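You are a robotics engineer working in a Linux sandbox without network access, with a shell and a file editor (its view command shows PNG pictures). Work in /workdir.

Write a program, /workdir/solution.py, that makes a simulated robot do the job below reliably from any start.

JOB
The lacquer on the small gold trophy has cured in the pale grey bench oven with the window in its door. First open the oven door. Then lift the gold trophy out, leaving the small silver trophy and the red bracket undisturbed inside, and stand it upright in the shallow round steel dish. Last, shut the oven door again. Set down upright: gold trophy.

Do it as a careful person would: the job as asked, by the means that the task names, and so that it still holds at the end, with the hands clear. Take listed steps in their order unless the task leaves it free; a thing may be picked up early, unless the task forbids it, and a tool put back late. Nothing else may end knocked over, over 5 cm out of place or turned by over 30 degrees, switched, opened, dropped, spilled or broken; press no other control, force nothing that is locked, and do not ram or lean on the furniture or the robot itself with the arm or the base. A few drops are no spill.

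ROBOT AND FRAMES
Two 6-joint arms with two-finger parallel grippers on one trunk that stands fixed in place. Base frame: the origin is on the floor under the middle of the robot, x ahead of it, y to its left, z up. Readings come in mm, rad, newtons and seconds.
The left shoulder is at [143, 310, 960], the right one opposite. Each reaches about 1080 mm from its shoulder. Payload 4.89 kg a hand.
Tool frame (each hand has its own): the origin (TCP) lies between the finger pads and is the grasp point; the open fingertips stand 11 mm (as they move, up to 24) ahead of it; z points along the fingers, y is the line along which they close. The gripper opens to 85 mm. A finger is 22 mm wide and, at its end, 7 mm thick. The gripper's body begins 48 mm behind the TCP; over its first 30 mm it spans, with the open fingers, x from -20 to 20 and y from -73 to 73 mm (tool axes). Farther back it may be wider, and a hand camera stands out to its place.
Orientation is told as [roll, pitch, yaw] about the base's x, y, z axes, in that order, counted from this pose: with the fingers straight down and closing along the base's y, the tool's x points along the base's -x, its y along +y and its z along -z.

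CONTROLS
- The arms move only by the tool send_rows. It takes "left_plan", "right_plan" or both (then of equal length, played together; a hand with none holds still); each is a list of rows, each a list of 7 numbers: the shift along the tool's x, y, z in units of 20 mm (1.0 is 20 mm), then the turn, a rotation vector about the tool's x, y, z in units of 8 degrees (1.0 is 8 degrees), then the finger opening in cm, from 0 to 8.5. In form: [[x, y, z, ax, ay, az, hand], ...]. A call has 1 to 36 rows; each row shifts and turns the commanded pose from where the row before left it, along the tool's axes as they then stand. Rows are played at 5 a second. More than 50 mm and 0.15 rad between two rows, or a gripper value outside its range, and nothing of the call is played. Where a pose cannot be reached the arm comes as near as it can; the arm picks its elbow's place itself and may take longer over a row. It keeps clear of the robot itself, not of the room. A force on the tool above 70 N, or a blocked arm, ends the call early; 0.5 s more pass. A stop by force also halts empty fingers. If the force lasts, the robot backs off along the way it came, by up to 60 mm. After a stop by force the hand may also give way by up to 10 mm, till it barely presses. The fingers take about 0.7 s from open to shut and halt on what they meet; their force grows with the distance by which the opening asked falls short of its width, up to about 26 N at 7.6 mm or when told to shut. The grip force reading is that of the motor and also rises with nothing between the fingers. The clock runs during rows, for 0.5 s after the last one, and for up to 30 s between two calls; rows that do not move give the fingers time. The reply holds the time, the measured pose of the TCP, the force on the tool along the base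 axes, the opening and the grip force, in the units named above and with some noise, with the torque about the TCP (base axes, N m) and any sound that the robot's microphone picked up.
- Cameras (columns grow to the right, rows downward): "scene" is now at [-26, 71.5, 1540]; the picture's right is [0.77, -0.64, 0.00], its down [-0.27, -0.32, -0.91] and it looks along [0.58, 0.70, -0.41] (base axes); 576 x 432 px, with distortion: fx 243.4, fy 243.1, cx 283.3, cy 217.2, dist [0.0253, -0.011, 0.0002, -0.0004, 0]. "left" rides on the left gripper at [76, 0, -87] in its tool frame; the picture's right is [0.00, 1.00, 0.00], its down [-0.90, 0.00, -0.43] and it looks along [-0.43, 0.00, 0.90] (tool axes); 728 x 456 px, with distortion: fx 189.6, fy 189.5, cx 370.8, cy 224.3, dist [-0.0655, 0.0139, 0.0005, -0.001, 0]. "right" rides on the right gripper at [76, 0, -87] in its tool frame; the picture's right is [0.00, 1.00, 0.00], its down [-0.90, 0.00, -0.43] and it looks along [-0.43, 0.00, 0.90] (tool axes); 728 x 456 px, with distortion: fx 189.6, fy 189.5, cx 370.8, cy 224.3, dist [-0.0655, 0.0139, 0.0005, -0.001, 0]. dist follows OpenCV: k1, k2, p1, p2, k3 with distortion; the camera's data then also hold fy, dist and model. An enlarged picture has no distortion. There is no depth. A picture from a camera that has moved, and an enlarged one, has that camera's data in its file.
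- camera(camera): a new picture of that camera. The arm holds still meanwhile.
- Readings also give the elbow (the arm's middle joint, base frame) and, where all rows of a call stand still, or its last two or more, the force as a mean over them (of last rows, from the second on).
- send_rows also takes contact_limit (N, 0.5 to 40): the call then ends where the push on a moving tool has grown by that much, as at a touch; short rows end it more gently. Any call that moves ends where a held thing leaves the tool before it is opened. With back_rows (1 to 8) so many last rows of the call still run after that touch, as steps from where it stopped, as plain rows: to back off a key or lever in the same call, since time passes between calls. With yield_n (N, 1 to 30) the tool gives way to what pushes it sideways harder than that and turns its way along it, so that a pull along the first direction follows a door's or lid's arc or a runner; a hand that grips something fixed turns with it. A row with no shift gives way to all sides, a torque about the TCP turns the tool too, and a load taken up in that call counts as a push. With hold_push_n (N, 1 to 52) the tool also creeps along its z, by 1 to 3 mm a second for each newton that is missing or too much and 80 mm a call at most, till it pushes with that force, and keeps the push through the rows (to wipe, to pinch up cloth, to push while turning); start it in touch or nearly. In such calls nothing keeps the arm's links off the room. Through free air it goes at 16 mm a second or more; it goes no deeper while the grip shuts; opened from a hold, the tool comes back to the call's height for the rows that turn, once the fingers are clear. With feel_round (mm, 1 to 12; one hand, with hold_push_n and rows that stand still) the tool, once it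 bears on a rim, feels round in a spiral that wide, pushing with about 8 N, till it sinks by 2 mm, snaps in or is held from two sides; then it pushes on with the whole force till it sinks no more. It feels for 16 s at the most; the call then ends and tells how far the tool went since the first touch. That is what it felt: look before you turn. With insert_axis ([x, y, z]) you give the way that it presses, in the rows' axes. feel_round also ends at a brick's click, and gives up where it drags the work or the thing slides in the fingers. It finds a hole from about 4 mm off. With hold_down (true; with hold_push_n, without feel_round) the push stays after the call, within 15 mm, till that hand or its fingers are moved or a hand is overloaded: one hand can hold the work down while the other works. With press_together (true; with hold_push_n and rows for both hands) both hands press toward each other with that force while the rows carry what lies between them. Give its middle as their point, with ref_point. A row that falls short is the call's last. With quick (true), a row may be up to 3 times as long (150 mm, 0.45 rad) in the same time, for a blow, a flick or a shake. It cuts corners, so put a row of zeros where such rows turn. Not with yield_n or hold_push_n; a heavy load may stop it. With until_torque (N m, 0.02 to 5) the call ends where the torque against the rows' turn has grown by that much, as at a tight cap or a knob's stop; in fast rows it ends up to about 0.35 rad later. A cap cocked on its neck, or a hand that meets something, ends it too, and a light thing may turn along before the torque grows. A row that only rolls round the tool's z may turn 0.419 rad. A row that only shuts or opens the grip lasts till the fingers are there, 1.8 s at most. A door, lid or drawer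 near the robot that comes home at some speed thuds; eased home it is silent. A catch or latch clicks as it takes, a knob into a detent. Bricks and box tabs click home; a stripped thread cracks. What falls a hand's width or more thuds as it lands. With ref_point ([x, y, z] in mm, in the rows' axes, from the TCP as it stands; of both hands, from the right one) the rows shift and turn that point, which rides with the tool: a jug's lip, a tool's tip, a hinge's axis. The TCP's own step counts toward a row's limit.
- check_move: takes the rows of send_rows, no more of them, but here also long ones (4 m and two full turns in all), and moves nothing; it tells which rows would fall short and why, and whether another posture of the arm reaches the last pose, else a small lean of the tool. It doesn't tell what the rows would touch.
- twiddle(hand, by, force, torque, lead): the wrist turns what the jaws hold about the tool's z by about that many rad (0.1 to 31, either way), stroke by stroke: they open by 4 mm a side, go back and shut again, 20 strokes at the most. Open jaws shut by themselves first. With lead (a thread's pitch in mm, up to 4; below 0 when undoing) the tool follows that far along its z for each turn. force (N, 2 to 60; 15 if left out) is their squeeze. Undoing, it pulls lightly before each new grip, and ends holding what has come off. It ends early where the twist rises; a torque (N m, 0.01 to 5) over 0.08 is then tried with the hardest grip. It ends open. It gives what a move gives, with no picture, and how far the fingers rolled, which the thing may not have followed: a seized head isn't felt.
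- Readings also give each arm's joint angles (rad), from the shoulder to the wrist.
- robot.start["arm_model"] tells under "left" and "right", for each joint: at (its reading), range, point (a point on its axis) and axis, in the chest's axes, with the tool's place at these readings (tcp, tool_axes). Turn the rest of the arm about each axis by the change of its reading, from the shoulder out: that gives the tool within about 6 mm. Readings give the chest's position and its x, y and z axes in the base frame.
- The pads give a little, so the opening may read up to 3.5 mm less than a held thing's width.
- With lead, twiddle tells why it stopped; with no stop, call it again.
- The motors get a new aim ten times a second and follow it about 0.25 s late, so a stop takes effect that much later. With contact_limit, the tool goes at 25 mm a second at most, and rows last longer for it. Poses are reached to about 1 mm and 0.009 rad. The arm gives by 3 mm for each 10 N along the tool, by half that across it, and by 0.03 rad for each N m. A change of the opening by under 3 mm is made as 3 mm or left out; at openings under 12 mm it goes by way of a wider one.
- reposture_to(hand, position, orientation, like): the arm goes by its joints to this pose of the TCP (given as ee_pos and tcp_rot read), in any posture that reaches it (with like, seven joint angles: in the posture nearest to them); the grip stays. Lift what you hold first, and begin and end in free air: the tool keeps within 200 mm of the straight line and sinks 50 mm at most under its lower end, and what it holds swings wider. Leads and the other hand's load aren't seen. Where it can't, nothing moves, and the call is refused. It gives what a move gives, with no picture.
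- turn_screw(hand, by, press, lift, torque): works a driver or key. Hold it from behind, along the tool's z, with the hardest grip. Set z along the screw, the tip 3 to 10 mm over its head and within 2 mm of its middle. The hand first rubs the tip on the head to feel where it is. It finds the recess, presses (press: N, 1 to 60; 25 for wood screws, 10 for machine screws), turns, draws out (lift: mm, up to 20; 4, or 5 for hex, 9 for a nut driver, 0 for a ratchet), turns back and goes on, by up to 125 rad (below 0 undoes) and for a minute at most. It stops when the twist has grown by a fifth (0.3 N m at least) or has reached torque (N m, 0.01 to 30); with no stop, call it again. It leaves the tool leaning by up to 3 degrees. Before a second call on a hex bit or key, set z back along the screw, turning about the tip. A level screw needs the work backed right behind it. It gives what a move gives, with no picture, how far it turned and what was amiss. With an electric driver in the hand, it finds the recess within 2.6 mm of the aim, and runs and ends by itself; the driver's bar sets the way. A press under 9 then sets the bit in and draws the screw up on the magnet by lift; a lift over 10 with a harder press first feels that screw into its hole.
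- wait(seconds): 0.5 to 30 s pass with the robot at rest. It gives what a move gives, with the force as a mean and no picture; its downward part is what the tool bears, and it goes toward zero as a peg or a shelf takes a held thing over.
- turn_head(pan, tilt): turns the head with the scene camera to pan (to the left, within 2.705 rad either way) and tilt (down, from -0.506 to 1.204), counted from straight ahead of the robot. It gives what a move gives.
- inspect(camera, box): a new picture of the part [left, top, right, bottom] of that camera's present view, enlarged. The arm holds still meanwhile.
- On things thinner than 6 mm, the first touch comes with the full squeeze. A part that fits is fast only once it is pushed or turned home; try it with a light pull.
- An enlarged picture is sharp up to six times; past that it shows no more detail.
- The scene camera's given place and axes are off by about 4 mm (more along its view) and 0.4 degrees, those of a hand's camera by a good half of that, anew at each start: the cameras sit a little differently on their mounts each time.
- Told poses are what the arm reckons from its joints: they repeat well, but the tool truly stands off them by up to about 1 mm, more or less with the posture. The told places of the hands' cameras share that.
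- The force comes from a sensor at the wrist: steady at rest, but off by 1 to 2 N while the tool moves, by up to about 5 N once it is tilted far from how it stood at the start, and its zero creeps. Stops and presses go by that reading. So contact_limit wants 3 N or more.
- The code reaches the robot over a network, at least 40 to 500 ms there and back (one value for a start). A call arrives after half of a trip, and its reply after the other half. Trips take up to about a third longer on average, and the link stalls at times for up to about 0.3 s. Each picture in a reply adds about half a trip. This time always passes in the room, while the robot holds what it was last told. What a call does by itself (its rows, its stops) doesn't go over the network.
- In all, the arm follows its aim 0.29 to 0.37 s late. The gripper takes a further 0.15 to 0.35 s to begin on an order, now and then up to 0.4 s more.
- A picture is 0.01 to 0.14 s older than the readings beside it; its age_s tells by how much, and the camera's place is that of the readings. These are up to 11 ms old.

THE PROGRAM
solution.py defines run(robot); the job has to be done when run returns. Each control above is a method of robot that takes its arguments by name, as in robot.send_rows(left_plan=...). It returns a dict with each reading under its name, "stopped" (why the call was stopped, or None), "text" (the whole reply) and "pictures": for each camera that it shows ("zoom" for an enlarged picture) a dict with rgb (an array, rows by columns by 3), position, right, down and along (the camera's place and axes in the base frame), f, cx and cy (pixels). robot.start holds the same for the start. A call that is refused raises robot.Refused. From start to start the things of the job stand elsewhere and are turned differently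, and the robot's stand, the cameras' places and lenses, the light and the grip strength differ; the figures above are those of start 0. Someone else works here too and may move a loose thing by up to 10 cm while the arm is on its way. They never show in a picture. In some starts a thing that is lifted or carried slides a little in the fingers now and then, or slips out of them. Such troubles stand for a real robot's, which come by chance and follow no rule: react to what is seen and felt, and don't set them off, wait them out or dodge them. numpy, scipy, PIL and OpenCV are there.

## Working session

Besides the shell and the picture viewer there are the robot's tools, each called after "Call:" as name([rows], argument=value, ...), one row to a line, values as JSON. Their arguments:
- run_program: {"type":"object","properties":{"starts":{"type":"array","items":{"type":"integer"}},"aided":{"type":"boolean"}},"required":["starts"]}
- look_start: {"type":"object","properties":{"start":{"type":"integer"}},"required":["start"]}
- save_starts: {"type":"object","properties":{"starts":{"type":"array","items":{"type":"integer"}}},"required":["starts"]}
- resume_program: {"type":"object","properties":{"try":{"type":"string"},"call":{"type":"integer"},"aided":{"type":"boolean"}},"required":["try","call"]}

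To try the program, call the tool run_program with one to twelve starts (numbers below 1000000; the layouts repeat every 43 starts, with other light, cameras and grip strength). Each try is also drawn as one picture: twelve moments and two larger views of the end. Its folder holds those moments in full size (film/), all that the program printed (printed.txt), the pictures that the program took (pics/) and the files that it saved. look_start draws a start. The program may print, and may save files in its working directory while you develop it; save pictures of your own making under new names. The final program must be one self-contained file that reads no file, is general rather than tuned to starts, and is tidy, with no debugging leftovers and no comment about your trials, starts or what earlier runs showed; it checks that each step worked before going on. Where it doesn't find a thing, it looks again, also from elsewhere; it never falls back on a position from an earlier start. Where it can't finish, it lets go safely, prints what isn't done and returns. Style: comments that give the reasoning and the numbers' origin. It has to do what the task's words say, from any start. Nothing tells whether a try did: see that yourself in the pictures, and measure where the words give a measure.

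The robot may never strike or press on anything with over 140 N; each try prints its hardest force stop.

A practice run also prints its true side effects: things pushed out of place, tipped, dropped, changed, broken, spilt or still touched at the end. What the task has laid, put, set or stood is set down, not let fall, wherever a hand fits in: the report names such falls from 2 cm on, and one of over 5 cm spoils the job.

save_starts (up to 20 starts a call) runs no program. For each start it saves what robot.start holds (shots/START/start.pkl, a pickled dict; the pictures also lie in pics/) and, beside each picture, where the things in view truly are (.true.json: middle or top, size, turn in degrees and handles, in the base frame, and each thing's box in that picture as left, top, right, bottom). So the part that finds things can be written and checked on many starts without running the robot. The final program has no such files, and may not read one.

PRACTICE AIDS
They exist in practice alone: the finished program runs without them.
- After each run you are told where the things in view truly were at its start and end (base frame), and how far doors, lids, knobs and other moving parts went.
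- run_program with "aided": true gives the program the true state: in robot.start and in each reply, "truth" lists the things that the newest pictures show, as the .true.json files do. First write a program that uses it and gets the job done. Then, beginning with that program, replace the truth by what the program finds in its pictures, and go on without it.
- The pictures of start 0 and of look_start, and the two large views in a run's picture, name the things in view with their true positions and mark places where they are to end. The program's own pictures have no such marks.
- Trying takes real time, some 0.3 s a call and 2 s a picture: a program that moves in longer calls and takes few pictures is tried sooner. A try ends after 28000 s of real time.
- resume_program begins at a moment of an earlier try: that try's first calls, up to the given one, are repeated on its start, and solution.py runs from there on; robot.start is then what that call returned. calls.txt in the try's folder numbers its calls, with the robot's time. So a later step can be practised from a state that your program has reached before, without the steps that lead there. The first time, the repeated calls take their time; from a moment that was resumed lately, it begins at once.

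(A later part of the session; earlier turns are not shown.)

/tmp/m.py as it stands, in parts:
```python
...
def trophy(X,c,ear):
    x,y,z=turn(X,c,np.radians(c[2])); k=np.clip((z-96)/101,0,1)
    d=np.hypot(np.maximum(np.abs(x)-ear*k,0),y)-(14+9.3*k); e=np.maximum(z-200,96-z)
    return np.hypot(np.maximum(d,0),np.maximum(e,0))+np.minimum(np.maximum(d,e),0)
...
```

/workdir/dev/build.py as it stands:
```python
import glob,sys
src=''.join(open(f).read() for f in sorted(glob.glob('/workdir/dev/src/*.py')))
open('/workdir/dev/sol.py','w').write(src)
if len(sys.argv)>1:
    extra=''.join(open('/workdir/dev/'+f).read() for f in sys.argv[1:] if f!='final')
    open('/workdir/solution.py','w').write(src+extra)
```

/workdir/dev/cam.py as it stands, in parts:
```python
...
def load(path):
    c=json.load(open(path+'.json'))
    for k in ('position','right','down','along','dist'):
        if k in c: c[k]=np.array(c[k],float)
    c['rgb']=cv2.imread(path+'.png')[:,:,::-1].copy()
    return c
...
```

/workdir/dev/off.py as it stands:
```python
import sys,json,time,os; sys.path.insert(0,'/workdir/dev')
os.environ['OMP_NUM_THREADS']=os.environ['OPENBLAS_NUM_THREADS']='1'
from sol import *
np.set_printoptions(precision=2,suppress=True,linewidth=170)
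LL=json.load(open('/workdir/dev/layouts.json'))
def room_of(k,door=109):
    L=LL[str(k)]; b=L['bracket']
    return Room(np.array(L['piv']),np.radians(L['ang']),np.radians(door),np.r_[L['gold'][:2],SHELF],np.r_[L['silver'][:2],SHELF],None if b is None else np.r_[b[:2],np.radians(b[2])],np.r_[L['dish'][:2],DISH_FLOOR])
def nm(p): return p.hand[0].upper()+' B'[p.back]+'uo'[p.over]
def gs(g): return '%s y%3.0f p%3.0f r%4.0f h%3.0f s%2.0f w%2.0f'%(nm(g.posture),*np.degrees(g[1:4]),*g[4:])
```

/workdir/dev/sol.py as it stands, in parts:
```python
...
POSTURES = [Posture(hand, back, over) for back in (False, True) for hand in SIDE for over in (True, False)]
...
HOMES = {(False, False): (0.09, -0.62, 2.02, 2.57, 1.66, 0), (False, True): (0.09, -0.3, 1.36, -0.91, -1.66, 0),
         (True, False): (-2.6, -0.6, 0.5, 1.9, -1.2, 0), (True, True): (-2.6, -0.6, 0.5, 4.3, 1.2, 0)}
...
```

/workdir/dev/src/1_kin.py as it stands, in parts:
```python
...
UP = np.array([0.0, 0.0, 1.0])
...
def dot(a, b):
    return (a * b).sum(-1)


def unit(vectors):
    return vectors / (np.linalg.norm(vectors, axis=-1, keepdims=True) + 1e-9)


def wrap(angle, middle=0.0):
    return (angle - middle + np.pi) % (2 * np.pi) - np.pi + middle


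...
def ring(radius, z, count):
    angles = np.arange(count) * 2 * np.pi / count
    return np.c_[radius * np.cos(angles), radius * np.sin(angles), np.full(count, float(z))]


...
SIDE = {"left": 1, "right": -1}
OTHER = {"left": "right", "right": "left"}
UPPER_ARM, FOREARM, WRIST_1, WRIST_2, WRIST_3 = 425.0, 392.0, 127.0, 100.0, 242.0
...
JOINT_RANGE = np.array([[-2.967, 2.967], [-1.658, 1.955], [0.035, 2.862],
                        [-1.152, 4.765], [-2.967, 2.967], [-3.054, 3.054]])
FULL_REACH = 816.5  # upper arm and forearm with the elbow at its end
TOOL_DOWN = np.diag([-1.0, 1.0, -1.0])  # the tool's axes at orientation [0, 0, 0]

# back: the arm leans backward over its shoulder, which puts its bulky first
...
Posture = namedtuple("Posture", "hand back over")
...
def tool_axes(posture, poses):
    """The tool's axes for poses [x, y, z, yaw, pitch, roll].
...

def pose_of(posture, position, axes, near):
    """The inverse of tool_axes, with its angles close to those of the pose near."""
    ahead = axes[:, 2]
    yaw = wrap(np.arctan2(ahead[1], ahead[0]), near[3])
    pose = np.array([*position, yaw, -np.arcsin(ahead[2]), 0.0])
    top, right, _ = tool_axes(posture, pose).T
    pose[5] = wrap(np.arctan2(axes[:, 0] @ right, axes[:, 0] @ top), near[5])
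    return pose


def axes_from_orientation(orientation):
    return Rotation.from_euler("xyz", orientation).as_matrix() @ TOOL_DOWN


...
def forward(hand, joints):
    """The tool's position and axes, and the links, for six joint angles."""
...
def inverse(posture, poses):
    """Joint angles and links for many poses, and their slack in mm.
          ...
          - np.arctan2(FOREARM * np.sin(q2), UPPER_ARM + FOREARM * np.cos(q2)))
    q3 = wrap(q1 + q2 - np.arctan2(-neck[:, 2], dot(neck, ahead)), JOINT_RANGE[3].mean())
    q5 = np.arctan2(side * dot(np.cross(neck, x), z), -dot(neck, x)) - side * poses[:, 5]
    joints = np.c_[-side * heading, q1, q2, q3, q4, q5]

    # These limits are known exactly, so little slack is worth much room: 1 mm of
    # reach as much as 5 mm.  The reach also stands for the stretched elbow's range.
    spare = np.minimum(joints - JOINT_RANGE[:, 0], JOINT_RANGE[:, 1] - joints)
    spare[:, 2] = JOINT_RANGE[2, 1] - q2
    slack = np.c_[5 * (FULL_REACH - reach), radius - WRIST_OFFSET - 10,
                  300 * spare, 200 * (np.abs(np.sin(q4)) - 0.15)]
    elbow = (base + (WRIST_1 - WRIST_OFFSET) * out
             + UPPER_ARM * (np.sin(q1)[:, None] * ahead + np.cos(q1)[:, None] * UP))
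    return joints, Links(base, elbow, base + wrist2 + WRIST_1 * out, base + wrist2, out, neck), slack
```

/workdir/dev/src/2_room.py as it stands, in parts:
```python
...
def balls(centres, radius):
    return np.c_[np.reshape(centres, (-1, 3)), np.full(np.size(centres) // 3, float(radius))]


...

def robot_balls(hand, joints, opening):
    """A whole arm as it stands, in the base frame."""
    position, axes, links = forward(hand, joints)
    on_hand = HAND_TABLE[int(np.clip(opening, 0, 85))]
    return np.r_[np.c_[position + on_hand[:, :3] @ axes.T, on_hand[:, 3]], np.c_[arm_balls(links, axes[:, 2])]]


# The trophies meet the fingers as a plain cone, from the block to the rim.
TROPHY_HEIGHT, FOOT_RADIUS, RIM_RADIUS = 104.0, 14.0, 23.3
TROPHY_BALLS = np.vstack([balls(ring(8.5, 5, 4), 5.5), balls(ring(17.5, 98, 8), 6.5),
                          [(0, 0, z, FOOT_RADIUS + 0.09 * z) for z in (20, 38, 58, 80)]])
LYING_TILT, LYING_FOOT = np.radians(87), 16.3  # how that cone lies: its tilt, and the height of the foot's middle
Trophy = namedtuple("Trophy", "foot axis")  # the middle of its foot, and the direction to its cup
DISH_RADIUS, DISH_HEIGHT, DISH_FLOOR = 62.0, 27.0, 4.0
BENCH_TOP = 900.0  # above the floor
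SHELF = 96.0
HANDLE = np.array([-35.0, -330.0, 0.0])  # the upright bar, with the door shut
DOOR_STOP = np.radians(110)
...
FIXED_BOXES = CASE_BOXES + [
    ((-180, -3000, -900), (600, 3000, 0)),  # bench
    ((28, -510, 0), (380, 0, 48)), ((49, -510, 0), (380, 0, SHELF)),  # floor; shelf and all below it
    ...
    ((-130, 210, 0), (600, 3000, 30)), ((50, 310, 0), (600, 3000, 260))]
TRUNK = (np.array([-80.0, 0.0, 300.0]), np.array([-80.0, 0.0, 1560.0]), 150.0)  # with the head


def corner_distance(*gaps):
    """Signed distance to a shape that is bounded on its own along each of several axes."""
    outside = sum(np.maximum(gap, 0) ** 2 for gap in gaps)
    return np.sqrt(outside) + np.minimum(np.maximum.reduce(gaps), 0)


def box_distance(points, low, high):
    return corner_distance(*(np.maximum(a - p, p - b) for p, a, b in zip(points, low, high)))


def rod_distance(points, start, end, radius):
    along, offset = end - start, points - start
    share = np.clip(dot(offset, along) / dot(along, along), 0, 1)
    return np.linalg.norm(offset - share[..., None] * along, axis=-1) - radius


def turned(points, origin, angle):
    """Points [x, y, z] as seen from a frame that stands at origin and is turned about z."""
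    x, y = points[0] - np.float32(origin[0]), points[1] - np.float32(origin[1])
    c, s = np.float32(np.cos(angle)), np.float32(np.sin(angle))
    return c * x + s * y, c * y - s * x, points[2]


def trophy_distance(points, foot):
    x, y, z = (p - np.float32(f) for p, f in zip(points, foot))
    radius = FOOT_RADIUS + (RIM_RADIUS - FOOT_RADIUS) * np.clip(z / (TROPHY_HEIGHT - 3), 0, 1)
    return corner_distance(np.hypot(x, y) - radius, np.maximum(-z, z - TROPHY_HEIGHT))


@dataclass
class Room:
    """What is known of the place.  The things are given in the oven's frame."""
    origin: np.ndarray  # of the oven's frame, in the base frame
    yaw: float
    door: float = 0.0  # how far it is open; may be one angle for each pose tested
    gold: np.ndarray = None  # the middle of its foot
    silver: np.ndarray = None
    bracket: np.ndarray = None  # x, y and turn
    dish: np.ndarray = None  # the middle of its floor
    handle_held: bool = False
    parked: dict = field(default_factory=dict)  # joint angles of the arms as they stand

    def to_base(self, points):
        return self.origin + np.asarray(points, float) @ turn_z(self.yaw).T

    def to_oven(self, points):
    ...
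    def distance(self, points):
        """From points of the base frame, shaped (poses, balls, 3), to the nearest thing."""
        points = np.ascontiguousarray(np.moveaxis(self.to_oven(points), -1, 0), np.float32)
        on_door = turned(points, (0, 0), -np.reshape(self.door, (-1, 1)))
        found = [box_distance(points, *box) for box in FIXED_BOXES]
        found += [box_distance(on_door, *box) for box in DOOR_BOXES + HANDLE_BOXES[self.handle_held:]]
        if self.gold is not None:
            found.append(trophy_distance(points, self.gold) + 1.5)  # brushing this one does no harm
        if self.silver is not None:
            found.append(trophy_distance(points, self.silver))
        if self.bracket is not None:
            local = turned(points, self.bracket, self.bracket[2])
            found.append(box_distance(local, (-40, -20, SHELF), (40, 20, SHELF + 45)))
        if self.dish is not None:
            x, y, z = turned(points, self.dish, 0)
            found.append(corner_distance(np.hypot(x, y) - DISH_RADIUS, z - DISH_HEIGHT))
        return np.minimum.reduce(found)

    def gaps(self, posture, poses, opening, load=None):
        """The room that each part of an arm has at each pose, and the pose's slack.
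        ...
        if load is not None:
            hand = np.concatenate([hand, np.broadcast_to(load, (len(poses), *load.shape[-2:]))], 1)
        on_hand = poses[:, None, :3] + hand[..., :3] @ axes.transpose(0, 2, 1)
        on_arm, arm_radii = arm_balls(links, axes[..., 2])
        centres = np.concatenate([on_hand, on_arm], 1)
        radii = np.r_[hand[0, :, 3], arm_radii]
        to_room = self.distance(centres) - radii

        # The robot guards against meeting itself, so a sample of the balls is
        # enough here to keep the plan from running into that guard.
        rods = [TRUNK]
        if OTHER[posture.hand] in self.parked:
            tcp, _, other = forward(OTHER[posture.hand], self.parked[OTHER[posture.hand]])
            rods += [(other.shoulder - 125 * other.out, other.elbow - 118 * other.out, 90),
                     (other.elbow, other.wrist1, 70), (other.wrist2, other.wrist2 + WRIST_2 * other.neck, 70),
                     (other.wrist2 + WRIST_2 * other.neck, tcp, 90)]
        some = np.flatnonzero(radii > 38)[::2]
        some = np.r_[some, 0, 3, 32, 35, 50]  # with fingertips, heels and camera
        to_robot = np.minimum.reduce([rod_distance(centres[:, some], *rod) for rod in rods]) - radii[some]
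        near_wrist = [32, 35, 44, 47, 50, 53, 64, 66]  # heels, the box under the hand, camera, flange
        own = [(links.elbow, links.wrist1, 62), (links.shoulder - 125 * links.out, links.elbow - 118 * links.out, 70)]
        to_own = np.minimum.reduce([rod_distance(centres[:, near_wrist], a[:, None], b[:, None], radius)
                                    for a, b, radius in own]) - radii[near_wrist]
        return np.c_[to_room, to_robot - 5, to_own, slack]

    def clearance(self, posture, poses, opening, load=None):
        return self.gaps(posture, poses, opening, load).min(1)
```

```bash
cd /workdir/runs; for s in 028_start46 029_start48 029_start50 029_start54 029_start56 028_start59; do echo == $s; grep -B3 -A2 "left the tool" $s/log.txt | cut -c1-260; done; echo; grep -h -c click 02[789]*/log.txt | tr '\n' ' '; grep -h heard 029_start44/log.txt | cut -c1-250
```

```text
== 028_start46
  #43 look right gripped
 path ends [ 9.  18.5] [80 78] n26 room 9.0 1.2s
  #44 127s r send n5 cl [ 908.   166.3 1123.2] F [1.7, 0.8, -1.5] w 44.8  
  #45 129s r send n24  [ 821.   127.9 1140.1] F [1.5, 0.7, 0.6] w 0.0 STOP stopped in row 5 (right hand): the held thing left the tool; the commanded pose is now the measured one 
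  #46 look scene lost
  #47 look right lost
== 029_start48
  #43 look right gripped
 path ends [ 9.  18.5] [80 78] n33 room 9.0 1.3s
  #44 112s r send n5 cl [ 931.5  159.5 1084.9] F [-0.2, -1.2, -3.2] w 42.1  
  #45 116s r send n31  [ 754.9  -55.1 1093.6] F [-0.3, -1.1, -0.8] w 32.8 STOP stopped in row 14 (right hand): the held thing left the tool; the commanded pose is now the measured one heard: thud
  #46 look scene lost
  #47 look right lost
== 029_start50
  #52 look right gripped
 path ends [ 9.  18.5] [81 78] n14 room 9.0 0.9s
  #53 122s r send n5 cl [ 809.1  -51.7 1098.6] F [-0.5, -3.1, -3.8] w 44.1  
  #54 124s r send n12  [ 685.7 -145.8 1088.1] F [-0.4, -2.5, -0.7] w 18.5 STOP stopped in row 7 (right hand): the held thing left the tool; the commanded pose is now the measured one heard: thud
  #55 look scene lost
  #56 look right lost
== 029_start54
  #43 look right gripped
 path ends [ 9.1 18.5] [80 78] n30 room 9.1 1.2s
  #44 112s r send n5 cl [ 956.1   18.1 1091.3] F [0.4, -0.5, -1.4] w 43.7  
  #45 117s r send n28  [ 761.7 -394.2 1084.8] F [-0.7, -0.3, 1.7] w 0.0 STOP stopped in row 22 (right hand): the held thing left the tool; the commanded pose is now the measured one heard: thud
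  #46 look scene lost
  #47 look right lost
== 029_start56
  #43 look left gripped
 path ends [ 6.7 18.5] [80 78] n34 room 6.7 1.5s
  #44 120s l send n5 cl [1019.6  224.6 1108.4] F [-0.4, -1.8, -0.7] w 46.3  
  #45 126s l send n31  [ 737.8    8.7 1100.6] F [-1.3, -1.4, 1.0] w 17.5 STOP stopped in row 26 (left hand): the held thing left the tool; the commanded pose is now the measured one heard: thud, click
  #46 look scene lost
  #47 look left lost
== 028_start59
  #44 look right gripped
 path ends [ 4.7 18.5] [84 78] n29 room 4.7 1.1s
  #45 131s r send n7 cl [ 857.7   78.6 1088.9] F [3.3, 0.7, -2.1] w 40.3  
  #46 136s r send n25  [ 676.6 -280.6 1076.6] F [4.7, 0.2, 0.1] w 0.0 STOP stopped in row 21 (right hand): the held thing left the tool; the commanded pose is now the measured one heard: thud, thud
  #47 look scene lost
  #48 look right lost

1 1 0 0 1 1 1 1 1 1 1 0 0 1 1 1 1 1 1 1 1 1   #60 160s l send n10  [ 767.  -120.2 1082.5] F [-3.6, -4.4, 2.2] w 9.7  heard: click
```

```bash
cd /workdir/dev; cat g7.py g9.py g11.py | head -90; python3 - <<'E'
import json
L=json.load(open('layouts.json'))
for k,v in L.items(): print(k,[round(x) for x in v['piv'][:2]],round(v['ang']),'g',[round(x) for x in v['gold'][:2]],'s',[round(x) for x in v['silver'][:2]],'b',v['bracket'] and [round(x) for x in v['bracket']],'d',[round(x) for x in v['dish'][:2]])
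E
```

```text
from vz import *
for d in RUNS[1:]:
    room,mounts=fitted(d); L=[m for m in looks(d,['inside','front']) if m['tag']=='inside' or m['camera']=='scene']; T=L[0]['truth']; V=[view_of(m,mounts,room) for m in L]
    t=time.time(); g,_=spot_trophy(V,SHELF_AREA,SHELF); s,ms=spot_trophy(V,SHELF_AREA,SHELF,False,other=g)
    g,mg=fit_trophy([v.behind(trophy_screens(s)) for v in V],g,(5,5,0),0)
    VV=[v.behind(np.r_[trophy_screens(s),trophy_screens(g)]) for v in V]
    s2,m2=spot_trophy([v.behind(trophy_screens(s)+[0,0,0,8]) for v in VV],SHELF_AREA,SHELF,False,other=g)
    print(d[-2:],(g.foot-true_foot(room,T['gold']))[:2],'%.2f'%mg,(s.foot-true_foot(room,T['silver']))[:2],'%.2f (%.2f at %3.0f)'%(ms,m2,np.linalg.norm(s2.foot-s.foot)),end=' | ')
    b,mb=spot_bracket(VV); tb=T['powdered bracket']; print(b[:2]-true_foot(room,tb)[:2],'%.1f %.2f'%(np.degrees(wrap(b[2]+room.yaw-np.radians(tb['yaw']))),mb),end=' | ')
    G=[view_of(m,mounts,room) for m in looks(d,['ground'])]; x,md,m2=spot_dish(G,((-170,330),(-1000,400)))
    print((x-true_foot(room,T['steel parts dish']))[:2],'%.2f (%.2f)'%(md,m2),'%.1fs'%(time.time()-t))
from vz import *
for d in RUNS[1:]:
    room,mounts=fitted(d); L=looks(d,['near','gripped']); out=[]
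    for m in L:
        T=m['truth']; g,s=(Trophy(true_foot(room,T[k]),UP) for k in('gold','silver')); v=view_of(m,mounts,room).behind(trophy_screens(s))
        if np.linalg.norm(g.foot-true_foot(room,L[0]['truth']['gold']))>15: continue
        f,w=fit_trophy([v],g,(8,8,2),0); sh=trophy_fit([v],g.foot[None],UP,1.3)[1][0]
        out.append('%s %3.0f %s w%.2f s%.1f'%(m['tag'][0],np.linalg.norm(v.eye-g.foot-75*UP),np.round(f.foot-g.foot,1),w,sh))
    print(d[-2:],' | '.join(out))
from vz import *
for d in RUNS:
    room,mounts=fitted(d); L=[m for m in looks(d,['inside','front']) if m['tag']=='inside' or m['camera']=='scene']; print(d[-2:],end=' ')
    if L:
        T=L[0]['truth']; V=[view_of(m,mounts,room) for m in L]; g,s=(Trophy(true_foot(room,T[k]),UP) for k in('gold','silver'))
        VV=[v.behind(np.r_[trophy_screens(s),trophy_screens(g)]) for v in V]; t=time.time()
        b,mb=spot_bracket(VV); tb=T['powdered bracket']; print(b[:2]-true_foot(room,tb)[:2],'%.1f %.2f'%(np.degrees(wrap(b[2]+room.yaw-np.radians(tb['yaw']))),mb),'%.1fs'%(time.time()-t),end=' | ')
    for m in looks(d,['shut','front','end']):
        if m['camera']!='scene': continue
        a,w,w2=spot_door([view_of(m,mounts,room,False)]); print(m['tag'],'%.1f/%.1f %.2f %.2f'%(np.degrees(a),m['truth']['curing oven door']['now'],w,w2),end=' | ')
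    print()
0 [419, 716] 45 g [141, -168] s [204, -232] b [187, -74, -1] d [-71, -480]
1 [803, 210] 0 g [81, -230] s [218, -280] b [196, -80, -60] d [20, -605]
2 [753, 260] 0 g [237, -63] s [110, -255] b [98, -85, 160] d [-72, -475]
3 [853, 260] 0 g [74, -86] s [69, -165] b [169, -275, -152] d [-96, -652]
4 [803, 210] 0 g [180, -93] s [64, -129] b [238, -211, 126] d [-75, -495]
5 [853, 260] 0 g [88, -93] s [168, -239] b [84, -225, -8] d [109, -625]
6 [853, 260] 0 g [184, -81] s [176, -203] b [257, -242, 55] d [0, -638]
7 [753, 160] 0 g [66, -210] s [203, -97] b [112, -97, -174] d [-42, -419]
8 [753, 210] 0 g [76, -53] s [81, -141] b [185, -172, 131] d [15, -675]
9 [853, 260] 0 g [136, -102] s [255, -181] b [103, -191, 152] d [-49, -588]
10 [753, 210] 0 g [230, -295] s [133, -259] b [153, -151, 37] d [-100, -482]
11 [853, 160] 0 g [107, -142] s [183, -262] b [242, -173, -3] d [-25, -709]
12 [703, 210] 0 g [79, -64] s [171, -291] b [123, -155, -11] d [106, -587]
13 [853, 460] 0 g [167, -237] s [83, -161] b [222, -86, 110] d [-100, -577]
14 [753, 260] 0 g [204, -138] s [144, -290] b [122, -152, 76] d [78, -586]
15 [753, 160] 0 g [253, -71] s [103, -245] b [222, -281, 135] d [-38, -495]
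16 [803, 160] 0 g [68, -53] s [140, -245] b [228, -138, -4] d [-97, -543]
17 [753, 360] 0 g [139, -182] s [240, -255] b [194, -108, -7] d [-32, -699]
18 [803, 110] 0 g [119, -302] s [81, -121] b [186, -182, -93] d [-86, -465]
19 [803, 160] 0 g [224, -252] s [111, -172] b [96, -76, 50] d [-40, -751]
20 [803, 210] 0 g [254, -158] s [235, -277] b [136, -97, -75] d [-101, -444]
21 [853, 260] 0 g [235, -255] s [110, -193] b [85, -72, 94] d [-102, -390]
22 [803, 160] 0 g [243, -156] s [175, -288] b [146, -135, 160] d [-63, -453]
23 [753, 210] 0 g [221, -154] s [161, -243] b None d [90, -648]
24 [803, 210] 0 g [229, -216] s [234, -291] b [123, -266, 89] d [-4, -589]
25 [803, 210] 0 g [207, -244] s [111, -228] b [118, -137, 158] d [-90, -410]
26 [1070, 76] -45 g [162, -59] s [178, -294] b [226, -207, 55] d [96, -593]
27 [803, 160] 0 g [68, -81] s [216, -234] b [127, -244, -67] d [-78, -723]
28 [753, 160] 0 g [229, -124] s [135, -144] b [212, -219, 179] d [-111, -414]
29 [803, 210] 0 g [188, -96] s [171, -255] b [89, -107, 175] d [-73, -620]
30 [803, 260] 0 g [211, -232] s [92, -203] b [249, -92, 113] d [-93, -605]
31 [803, 260] 0 g [80, -98] s [209, -244] b [206, -89, -70] d [-10, -738]
32 [753, 210] 0 g [86, -81] s [78, -155] b [141, -217, -7] d [-50, -678]
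```

```bash
cd /workdir/dev; cp -r src src_old; python3 - <<'E'
import re
p='src/1_kin.py'; s=open(p).read()
a=s.index('def pose_of('); b=s.index('def axes_from_orientation')
s=s[:a]+s[b:]
s=s.rstrip('\n')+'''


def poses_of(posture, positions, axes, near=(0.0, 1.2)):
    """The inverse of tool_axes, for many poses.

    A hand may tip on past straight down, so there are two pairs of yaw and pitch
    to choose from; the one closer to near is taken.  The roll is the one that
    the last joint's range allows.
    """
    x, _, ahead = np.moveaxis(axes, -1, 0)
    yaw, pitch = np.arctan2(ahead[:, 1], ahead[:, 0]), -np.arcsin(np.clip(ahead[:, 2], -1, 1))
    pairs = np.array([np.c_[wrap(yaw, near[0]), pitch], np.c_[wrap(yaw + np.pi, near[0]), np.pi - pitch]])
    poses = np.c_[positions, pairs[np.abs(pairs - near).sum(-1).argmin(0), range(len(x))], np.zeros(len(x))]
    top, right, _ = np.moveaxis(tool_axes(posture, poses), -1, 0)
    poses[:, 5] = wrap(np.arctan2(dot(x, right), dot(x, top)), SIDE[posture.hand] * inverse(posture, poses)[0][:, 5])
    return poses


'''
open(p,'w').write(s)

p='src/2_room.py'; s=open(p).read()
s=s.replace('''# The trophies meet the fingers as a plain cone, from the block to the rim.
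TROPHY_HEIGHT, FOOT_RADIUS, RIM_RADIUS = 104.0, 14.0, 23.3
TROPHY_BALLS = np.vstack([balls(ring(8.5, 5, 4), 5.5), balls(ring(17.5, 98, 8), 6.5),
                          [(0, 0, z, FOOT_RADIUS + 0.09 * z) for z in (20, 38, 58, 80)]])
LYING_TILT, LYING_FOOT = np.radians(87), 16.3  # how that cone lies: its tilt, and the height of the foot's middle
Trophy = namedtuple("Trophy", "foot axis")  # the middle of its foot, and the direction to its cup
DISH_RADIUS, DISH_HEIGHT, DISH_FLOOR = 62.0, 27.0, 4.0
BENCH_TOP = 900.0  # above the floor
SHELF = 96.0
''','''# The trophies meet the fingers as a plain cone, from the block's corners to the rim.
TROPHY_HEIGHT, FOOT_RADIUS, RIM_RADIUS = 104.0, 17.5, 23.3
TROPHY_BALLS = np.vstack([balls(ring(12, 5, 6), 5.5), balls(ring(17.5, 98, 8), 6.5),
                          [(0, 0, z, FOOT_RADIUS + 0.056 * z) for z in (20, 38, 58, 80)]])
LYING_TILT, LYING_FOOT = np.radians(87), 16.3  # how that cone lies: its tilt, and the height of the foot's middle
DISH_RADIUS, DISH_HEIGHT, DISH_FLOOR, DISH_FLOOR_RADIUS = 62.0, 27.0, 4.0, 39.0
BENCH_TOP, BENCH_EDGE = 900.0, -180.0  # above the floor; before the hinge
SHELF = 96.0
''')
s=s.replace("((-180, -3000, -900), (600, 3000, 0)),  # bench","((BENCH_EDGE, -3000, -BENCH_TOP), (600, 3000, 0)),  # bench")
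s=s.replace('''TRUNK = (np.array([-80.0, 0.0, 300.0]), np.array([-80.0, 0.0, 1560.0]), 150.0)  # with the head
''','''
# The robot's own body in the base frame: the trunk with the head as a rod, and the stand.
TRUNK = (np.array([-80.0, 0.0, 300.0]), np.array([-80.0, 0.0, 1560.0]), 150.0)
STAND = ((-400, -540, 0), (170, 540, 855))


class Trophy(namedtuple("Trophy", "foot axis", defaults=[UP])):
    """The middle of its foot, and the direction from there to its cup."""

    @property
    def stands(self):
        return self.axis[2] == 1

    @property
    def middle(self):
        return self.foot + TROPHY_HEIGHT / 2 * self.axis

    @property
    def axes(self):
        """Its own frame.  x is the way a hand would come: level if it stands, downward if it lies."""
        ahead = np.array([0.1, 0.0, -1.0])
        ahead = unit(ahead - ahead @ self.axis * self.axis)
        return np.c_[ahead, np.cross(self.axis, ahead), self.axis]
''')
a=s.index('def trophy_distance('); b=s.index('@dataclass')
s=s[:a]+'''def trophy_distance(points, trophy):
    x, y, z = np.tensordot(np.float32(trophy.axes.T), points - np.float32(trophy.foot)[:, None, None], 1)
    radius = FOOT_RADIUS + (RIM_RADIUS - FOOT_RADIUS) * np.clip(z / (TROPHY_HEIGHT - 3), 0, 1)
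    return corner_distance(np.hypot(x, y) - radius, np.maximum(-z, z - TROPHY_HEIGHT))


def dish_distance(points, floor):
    radius, z = np.hypot(*turned(points, floor, 0)[:2]), points[2]
    to_wall = 0.77 * (DISH_FLOOR_RADIUS - radius) + 0.64 * (z - DISH_FLOOR)  # the wall rises at 50 degrees
    return corner_distance(radius - DISH_RADIUS, np.maximum(z - DISH_HEIGHT, np.minimum(z - DISH_FLOOR, to_wall)))


def ball_distance(points, centres, radii):
    """From points to the nearest of some balls, for each of many poses."""
    squares = dot(points, points)[:, :, None] + dot(centres, centres)[:, None] - 2 * points @ centres.transpose(0, 2, 1)
    return (np.sqrt(np.maximum(squares, 0)) - radii).min(-1)


'''+s[b:]
s=s.replace('''    gold: np.ndarray = None  # the middle of its foot
    silver: np.ndarray = None
''','''    gold: Trophy = None
    silver: Trophy = None
''')
s=s.replace('''            x, y, z = turned(points, self.dish, 0)
            found.append(corner_distance(np.hypot(x, y) - DISH_RADIUS, z - DISH_HEIGHT))
''','''            found.append(dish_distance(points, self.dish))
''')
a=s.index('        # The robot guards against meeting itself'); b=s.index('    def clearance')
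s=s[:a]+'''        # The robot guards against meeting itself, so a sample of the balls is
        # enough here to keep the plan from running into that guard.
        rods = [TRUNK]
        if OTHER[posture.hand] in self.parked:
            tcp, _, other = forward(OTHER[posture.hand], self.parked[OTHER[posture.hand]])
            rods += [(other.shoulder - 125 * other.out, other.elbow - 118 * other.out, 90),
                     (other.elbow, other.wrist1, 70), (other.wrist2, other.wrist2 + WRIST_2 * other.neck, 70),
                     (other.wrist2 + WRIST_2 * other.neck, tcp, 90)]
        some = np.r_[HAND_CORNERS, np.flatnonzero(radii > 38)[::2]]
        to_robot = np.minimum.reduce([rod_distance(centres[:, some], *rod) for rod in rods]
                                     + [box_distance(np.moveaxis(centres[:, some], -1, 0), *STAND)]) - radii[some]
        to_own = [ball_distance(centres[:, part], on_arm[:, :count], arm_radii[:count]) - radii[part]
                  for part, count in ((HAND_CORNERS, TO_WRIST_1), (WRIST_CORNERS, TO_ELBOW))]
        return np.c_[to_room, to_robot - 5, np.hstack(to_own) - 6, slack]

'''+s[b:]
s=s.replace('''def robot_balls(''','''# Indices into those balls.  Fingertips, knuckles, heels, the box under the hand
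# and the camera can meet the arm up to the first wrist joint; the last two wrist
# joints can meet it up to the elbow.
HAND_CORNERS, TO_WRIST_1 = np.r_[0, 3, 20, 23, 32:36, 44, 47, 48, 51], 21
WRIST_CORNERS, TO_ELBOW = np.r_[65, 69, -11], 11


def robot_balls(''')
open(p,'w').write(s)
E
python3 build.py; cat > p4.py <<'E'
from off import *
import pickle,re
D=pickle.load(open('../runs/030_start1/probe.pkl','rb'))
out=[];free=[]
for o in D:
    if o['lo'] is None or 'joint 1' in o['txt']: continue
    P=Posture(*o['P']); room=Room(np.array([5000.,0,900]),0.,parked={OTHER[o['hand']]:o['other']})
    end=1 if o['txt']=='free' else o['hi']
    Q=o['q0']+np.linspace(0,end,40)[:,None]*(o['q']-o['q0']); F=[forward(o['hand'],q) for q in Q]
    poses=poses_of(P,np.array([f[0] for f in F]),np.array([f[1] for f in F])); J=inverse(P,poses)[0]
    ok=np.abs(J-Q).max(1)<0.01
    g=room.gaps(P,poses[ok],85)[:,112:-15].min(1)
    (free if o['txt']=='free' else out).append((g.min(),ok.mean(),nm(P),Q[-1]))
out.sort(key=lambda r:-r[0]); 
for r in out[:14]: print('%.0f %.2f'%r[:2],r[2],r[3])
print(np.sort([r[0] for r in free]).round())
for P in POSTURES:
    f=forward(P.hand,np.array(HOMES[P.back,P.over])); p=poses_of(P,f[0][None],f[1][None]); r=Room(np.array([5000.,0,900]),0.); g=r.gaps(P,p,85); print(nm(P),p,g.min(),g.argmin(),g.shape)
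E
python3 p4.py
```

```text
14 1.00 L u [-0.29 -0.3   2.8   1.97  0.71 -0.43]
14 1.00 L o [-0.23 -0.51  2.64  0.4  -0.8  -0.14]
14 0.72 L o [ 1.17 -0.49  0.85  3.46 -1.91  0.03]
14 1.00 L o [-0.21 -0.42  2.58 -0.39 -0.8   0.06]
14 1.00 L o [ 0.5   0.06  2.78  2.53 -1.14  1.04]
14 0.17 LBu [-2.78  0.3   2.56  0.28 -2.63 -0.37]
14 0.20 LBu [-2.89  0.    2.65  0.59 -0.86 -2.09]
14 0.20 LBu [-2.45  0.03  2.55 -0.56 -1.15 -0.85]
14 0.20 LBu [-2.76  0.12  2.31 -0.77 -2.65  2.31]
14 0.20 LBu [-2.89  0.88  1.62  3.48 -2.03  0.7 ]
9 0.88 LBu [-2.6  -0.43  0.76  0.9  -2.69 -0.46]
7 1.00 L u [ 0.63  0.34  2.37 -0.28  2.71  0.23]
6 1.00 R u [ 0.53 -0.49  2.3   0.85  2.23 -0.29]
6 1.00 L o [ 0.09  0.27  0.91  3.4  -2.67 -0.24]
[-116. -110.  -94.  -86.  -85.  -84.  -83.  -69.  -69.  -60.  -60.  -47.  -46.  -41.  -40.  -36.  -33.  -33.  -31.  -30.  -30.  -29.  -26.  -26.  -25.  -22.  -19.  -17.
  -17.  -15.  -13.  -12.   -9.   -8.   -6.   -6.   -6.   -4.   -4.   -3.   -2.   -1.   -0.   -0.    1.    1.    2.    2.    2.    4.    4.    4.    4.    4.    4.    5.
    5.    5.    6.    7.    8.    8.    8.    8.    9.    9.    9.   10.   11.   12.   12.   12.   13.   14.   14.   14.   14.   14.   14.   14.   14.   14.   14.   14.
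   14.   14.   14.   14.   14.   14.   14.   14.   14.   14.   14.   14.   14.   14.   14.   14.   14.   14.   14.   14.   14.   14.   14.   14.   14.   14.   14.   14.
   14.   14.   14.   14.   14.   14.   14.   14.   14.   14.   14.   14.   14.   14.   14.   14.   14.   14.   14.   14.   14.   14.   14.   14.   14.   14.   14.   14.
   14.   14.   14.   14.   14.   14.   14.   14.   14.   14.   14.   14.   14.   14.   14.   14.   14.   14.   14.   14.   14.   14.   14.   14.   14.   14.   14.]
L o [[ 447.86  272.1  1371.83    0.01    0.4     0.04]] 14.0 128 (1, 164)
L u [[ 448.58  272.03 1370.56    0.01    0.4     0.04]] 14.0 128 (1, 164)
R o [[ 447.86 -272.1  1371.83   -0.01    0.4    -0.04]] 14.0 128 (1, 164)
R u [[ 448.58 -272.03 1370.56   -0.01    0.4    -0.04]] 14.0 128 (1, 164)
LBo [[ 623.7   339.59 1674.97   -0.15   -0.29   -0.12]] 14.0 128 (1, 164)
LBu [[ 624.85  338.9  1697.88   -0.14    0.4     0.16]] 14.0 128 (1, 164)
RBo [[ 623.7  -339.59 1674.97    0.15   -0.29    0.12]] 14.0 128 (1, 164)
RBu [[ 624.85 -338.9  1697.88    0.14    0.4    -0.16]] 14.0 128 (1, 164)
```

```bash
cd /workdir/dev; python3 - <<'E'
p='src/2_room.py'; s=open(p).read()
a=s.index('# Indices into those balls.'); b=s.index('def robot_balls(')
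s=s[:a]+'''# Samples of those balls, by their index among the hand's and then the arm's.
HAND_SAMPLE = np.r_[0, 3, 20, 23, 32:36, 44, 47, 48, 51]  # fingertips, knuckles, heels, the box under the hand, camera
WRIST_SAMPLE = np.r_[65, 69, -11]
ARM_SAMPLE = np.r_[-29, -24, -22, -19, -17, -15]
UPPER_BALLS, LONG_BALLS = 11, 21  # so many of the arm's make up the upper arm, and that with the forearm


'''+s[b:]
a=s.index('        some = np.r_[HAND_CORNERS'); b=s.index('    def clearance')
s=s[:a]+'''        some = np.r_[HAND_SAMPLE, WRIST_SAMPLE, ARM_SAMPLE]
        to_robot = np.minimum.reduce([rod_distance(centres[:, some], *rod) for rod in rods]
                                     + [box_distance(np.moveaxis(centres[:, some], -1, 0), *STAND)]) - radii[some] - 5
        to_own = [ball_distance(centres[:, part], on_arm[:, :count], arm_radii[:count]) - radii[part] - margin
                  for part, count, margin in ((HAND_SAMPLE, LONG_BALLS, 8), (WRIST_SAMPLE, UPPER_BALLS, 28))]
        return np.hstack([to_room, to_robot, *to_own, slack])

'''+s[b:]
open(p,'w').write(s)
E
python3 build.py; python3 p4.py
```

```text
153 0.20 LBu [-2.89  0.    2.65  0.59 -0.86 -2.09]
150 0.20 LBu [-2.45  0.03  2.55 -0.56 -1.15 -0.85]
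145 0.20 LBu [-2.89  0.88  1.62  3.48 -2.03  0.7 ]
139 0.20 LBu [-2.76  0.12  2.31 -0.77 -2.65  2.31]
130 0.17 LBu [-2.78  0.3   2.56  0.28 -2.63 -0.37]
68 0.72 L o [ 1.17 -0.49  0.85  3.46 -1.91  0.03]
68 1.00 L o [ 0.5   0.06  2.78  2.53 -1.14  1.04]
30 1.00 L u [-0.29 -0.3   2.8   1.97  0.71 -0.43]
25 1.00 L o [-0.21 -0.42  2.58 -0.39 -0.8   0.06]
15 1.00 L o [-0.23 -0.51  2.64  0.4  -0.8  -0.14]
7 0.88 LBu [-2.6  -0.43  0.76  0.9  -2.69 -0.46]
5 1.00 L u [ 0.63  0.34  2.37 -0.28  2.71  0.23]
5 1.00 L o [-0.37 -0.43  2.78  4.25 -0.73  0.12]
4 1.00 R u [ 0.53 -0.49  2.3   0.85  2.23 -0.29]
[-116.  -98.  -94.  -91.  -91.  -85.  -83.  -69.  -69.  -60.  -60.  -48.  -47.  -46.  -41.  -41.  -40.  -38.  -36.  -33.  -32.  -31.  -30.  -26.  -26.  -25.  -24.  -22.
  -19.  -19.  -17.  -15.  -15.  -11.  -10.  -10.   -8.   -7.   -6.   -6.   -5.   -4.   -3.   -2.   -2.   -1.   -1.    0.    2.    2.    2.    2.    2.    3.    3.    4.
    5.    5.    6.    6.    6.    6.    7.    7.    7.    8.   10.   10.   10.   11.   11.   12.   12.   13.   13.   15.   15.   15.   15.   16.   17.   18.   20.   20.
   21.   21.   23.   24.   26.   27.   28.   28.   29.   29.   29.   29.   29.   30.   30.   30.   31.   31.   32.   32.   32.   33.   35.   35.   35.   36.   36.   36.
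   37.   37.   38.   38.   40.   41.   43.   44.   44.   49.   51.   52.   53.   53.   56.   56.   56.   57.   57.   57.   60.   63.   66.   68.   68.   68.   88.   88.
  112.  114.  122.  129.  130.  131.  132.  133.  135.  140.  146.  147.  149.  152.  153.  154.  154.  154.  154.  154.  154.  154.  154.  154.  154.  154.  154.]
L o [[ 447.86  272.1  1371.83    0.01    0.4     0.04]] 68.46009125427003 128 (1, 157)
L u [[ 448.58  272.03 1370.56    0.01    0.4     0.04]] 79.09728577027033 149 (1, 157)
R o [[ 447.86 -272.1  1371.83   -0.01    0.4    -0.04]] 68.46009125427003 128 (1, 157)
R u [[ 448.58 -272.03 1370.56   -0.01    0.4    -0.04]] 79.09728577027033 149 (1, 157)
LBo [[ 623.7   339.59 1674.97   -0.15   -0.29   -0.12]] 110.10000000000014 150 (1, 157)
LBu [[ 624.85  338.9  1697.88   -0.14    0.4     0.16]] 110.09999999999987 150 (1, 157)
RBo [[ 623.7  -339.59 1674.97    0.15   -0.29    0.12]] 110.1 150 (1, 157)
RBu [[ 624.85 -338.9  1697.88    0.14    0.4    -0.16]] 110.09999999999987 150 (1, 157)
```

```bash
cd /workdir/dev; python3 - <<'E'
p='src/2_room.py'; s=open(p).read()
a=s.index('# Samples of those balls'); b=s.index('def robot_balls(')
s=s[:a]+'''# Samples of those balls, by their index among the hand's and then the arm's.
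HAND_SAMPLE = np.r_[0, 3, 20, 23, 32:36, 44, 47, 48, 51]  # fingertips, knuckles, heels, the box under the hand, camera
ARM_SAMPLE = np.r_[65, 69, -11, -15, -17, -19, -22, -24, -29]  # from the flange back to the upper arm
LONG_BALLS = 21  # so many of the arm's reach up to the first wrist joint


'''+s[b:]
a=s.index('        some = np.r_[HAND_SAMPLE'); b=s.index('    def clearance')
s=s[:a]+'''        some = np.r_[HAND_SAMPLE, ARM_SAMPLE]
        to_body = np.minimum.reduce([rod_distance(centres[:, some], *rod) for rod in rods]
                                    + [box_distance(np.moveaxis(centres[:, some], -1, 0), *STAND)]) - radii[some]
        to_arm = ball_distance(on_hand[:, HAND_SAMPLE], on_arm[:, :LONG_BALLS], arm_radii[:LONG_BALLS]) - radii[HAND_SAMPLE]
        return np.c_[to_room, to_body - 5, to_arm - 12, slack]

'''+s[b:]
open(p,'w').write(s)
p='src/1_kin.py'; s=open(p).read()
s=s.replace('''FULL_REACH = 816.5  # upper arm and forearm with the elbow at its end
''','''FULL_REACH = 816.5  # upper arm and forearm with the elbow at its end
FULL_FOLD = 2.5  # with the elbow bent further, the wrist can meet the upper arm
''').replace("spare[:, 2] = JOINT_RANGE[2, 1] - q2","spare[:, 2] = FULL_FOLD - q2")
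open(p,'w').write(s)
E
python3 build.py; python3 p4.py | head -12; cat t5.py t6.py t7.py
```

```text
149 0.20 LBu [-2.89  0.    2.65  0.59 -0.86 -2.09]
146 0.20 LBu [-2.45  0.03  2.55 -0.56 -1.15 -0.85]
141 0.20 LBu [-2.89  0.88  1.62  3.48 -2.03  0.7 ]
135 0.20 LBu [-2.76  0.12  2.31 -0.77 -2.65  2.31]
126 0.17 LBu [-2.78  0.3   2.56  0.28 -2.63 -0.37]
68 0.72 L o [ 1.17 -0.49  0.85  3.46 -1.91  0.03]
68 1.00 L o [ 0.5   0.06  2.78  2.53 -1.14  1.04]
30 1.00 L u [-0.29 -0.3   2.8   1.97  0.71 -0.43]
25 1.00 L o [-0.21 -0.42  2.58 -0.39 -0.8   0.06]
15 1.00 L o [-0.23 -0.51  2.64  0.4  -0.8  -0.14]
9 1.00 L o [ 0.67 -0.31  2.44 -0.94 -1.54 -0.63]
3 0.88 LBu [-2.6  -0.43  0.76  0.9  -2.69 -0.46]
from off import *
import sol
for k in map(int,sys.argv[1:]):
    room=room_of(k,64 if k==0 else 109); room.parked={h:home_joints(Posture(h,False,False)) for h in SIDE}
    t0=time.time()
    eyes=''.join('x+'[lookout(room,Posture(h,False,False),np.array(e),np.array((120,-200,160)),r,60) is not None] for h in SIDE for e,r in EYES_OPEN[h])
    try: p=plan_fetch(room)
    except Trouble as e: print(k,eyes,'NO','%.0fs'%(time.time()-t0),flush=True); continue
    g=p.grasp; ci=room.clearance(g.posture,respace(p.way_in,3.),g.opening)
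    co=replace(room,gold=None).clearance(g.posture,respace(p.way_out,3.)[4:],GRIP_WIDTH,load_of(room,g)).min()
    print(k,eyes,gs(g),'end %.1f in %.1f out %.1f'%(ci[-1],ci.min(),co),'dish' if p.foot is room.dish else p.foot,'%.0fs'%(time.time()-t0),flush=True)
from off import *
# table: best grasp per posture, with the limiting parts
def names():
    n=['f']*36+['m']*12+['cam']*8+['ring']*8+['fl']*3+['w3']*3+['w3e']*8
    n+=['sh']*3+['up']*5+['upE']*3+['elb']*3+['fore']*4+['w1']*3+['w12']*2+['w2']*3+['w2e']*8
    return n
N=names()
def why(g):
    o=np.argsort(g)[:4]; n=len(g)
    def f(i):
        if i<len(N): return N[i]
        if i>=n-9: return ['reach','rad','q0','q1','q2','q3','q4','q5','sing'][i-(n-9)]
        return 'self'
    return ' '.join('%s%.0f'%(f(i),g[i]) for i in o)
if __name__=='__main__':
  for k in map(int,sys.argv[1:]):
    room=room_of(k); print('==',k,room.gold,room.silver,room.bracket)
    for P in POSTURES:
        g,w=max((best_grasp(room,P) for _ in range(3)),key=lambda p:p[1])
        G=room.gaps(P,grasp_poses(room,g,room.gold)[None],g.opening)[0]
        if G.min()>-12: print('  ',gs(g),'c%5.1f m%6.1f'%(G.min(),w),why(G),flush=True)
from off import *
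from t6 import why
import sol
for spec in sys.argv[1:]:
    k,name=spec.split(':'); k=int(k); room=room_of(k); room.parked={h:home_joints(Posture(h,False,False)) for h in SIDE}
    P=[p for p in POSTURES if nm(p).replace(' ','')==name][0]
    g,w=max((best_grasp(room,P) for _ in range(3)),key=lambda p:p[1])
    pose=grasp_poses(room,g,room.gold); gaps=lambda p: room.gaps(P,p,g.opening)
    print(k,gs(g),'c%.1f'%gaps(pose[None]).min(),flush=True)
    for floor in (0,-4,-8):
        t=time.time(); r=explore(gaps,home_pose(P),pose,floor,200)
        if r is None: print('  floor',floor,None,'%.0fs'%(time.time()-t),flush=True); continue
        t1=time.time(); r=shorten(gaps,r,floor); t2=time.time()
        r=relax(gaps,r,50); f=respace(r,3.); G=gaps(f); j=G.min(1).argmin()
        print('  floor',floor,'%.0f+%.0f+%.0fs'%(t1-t,t2-t1,time.time()-t2),'len',3*len(f),'room %.1f'%G.min(),why(G[j]),room.to_oven(f[j,:3]).round(),np.degrees(f[j,3:]).round(),flush=True)
```

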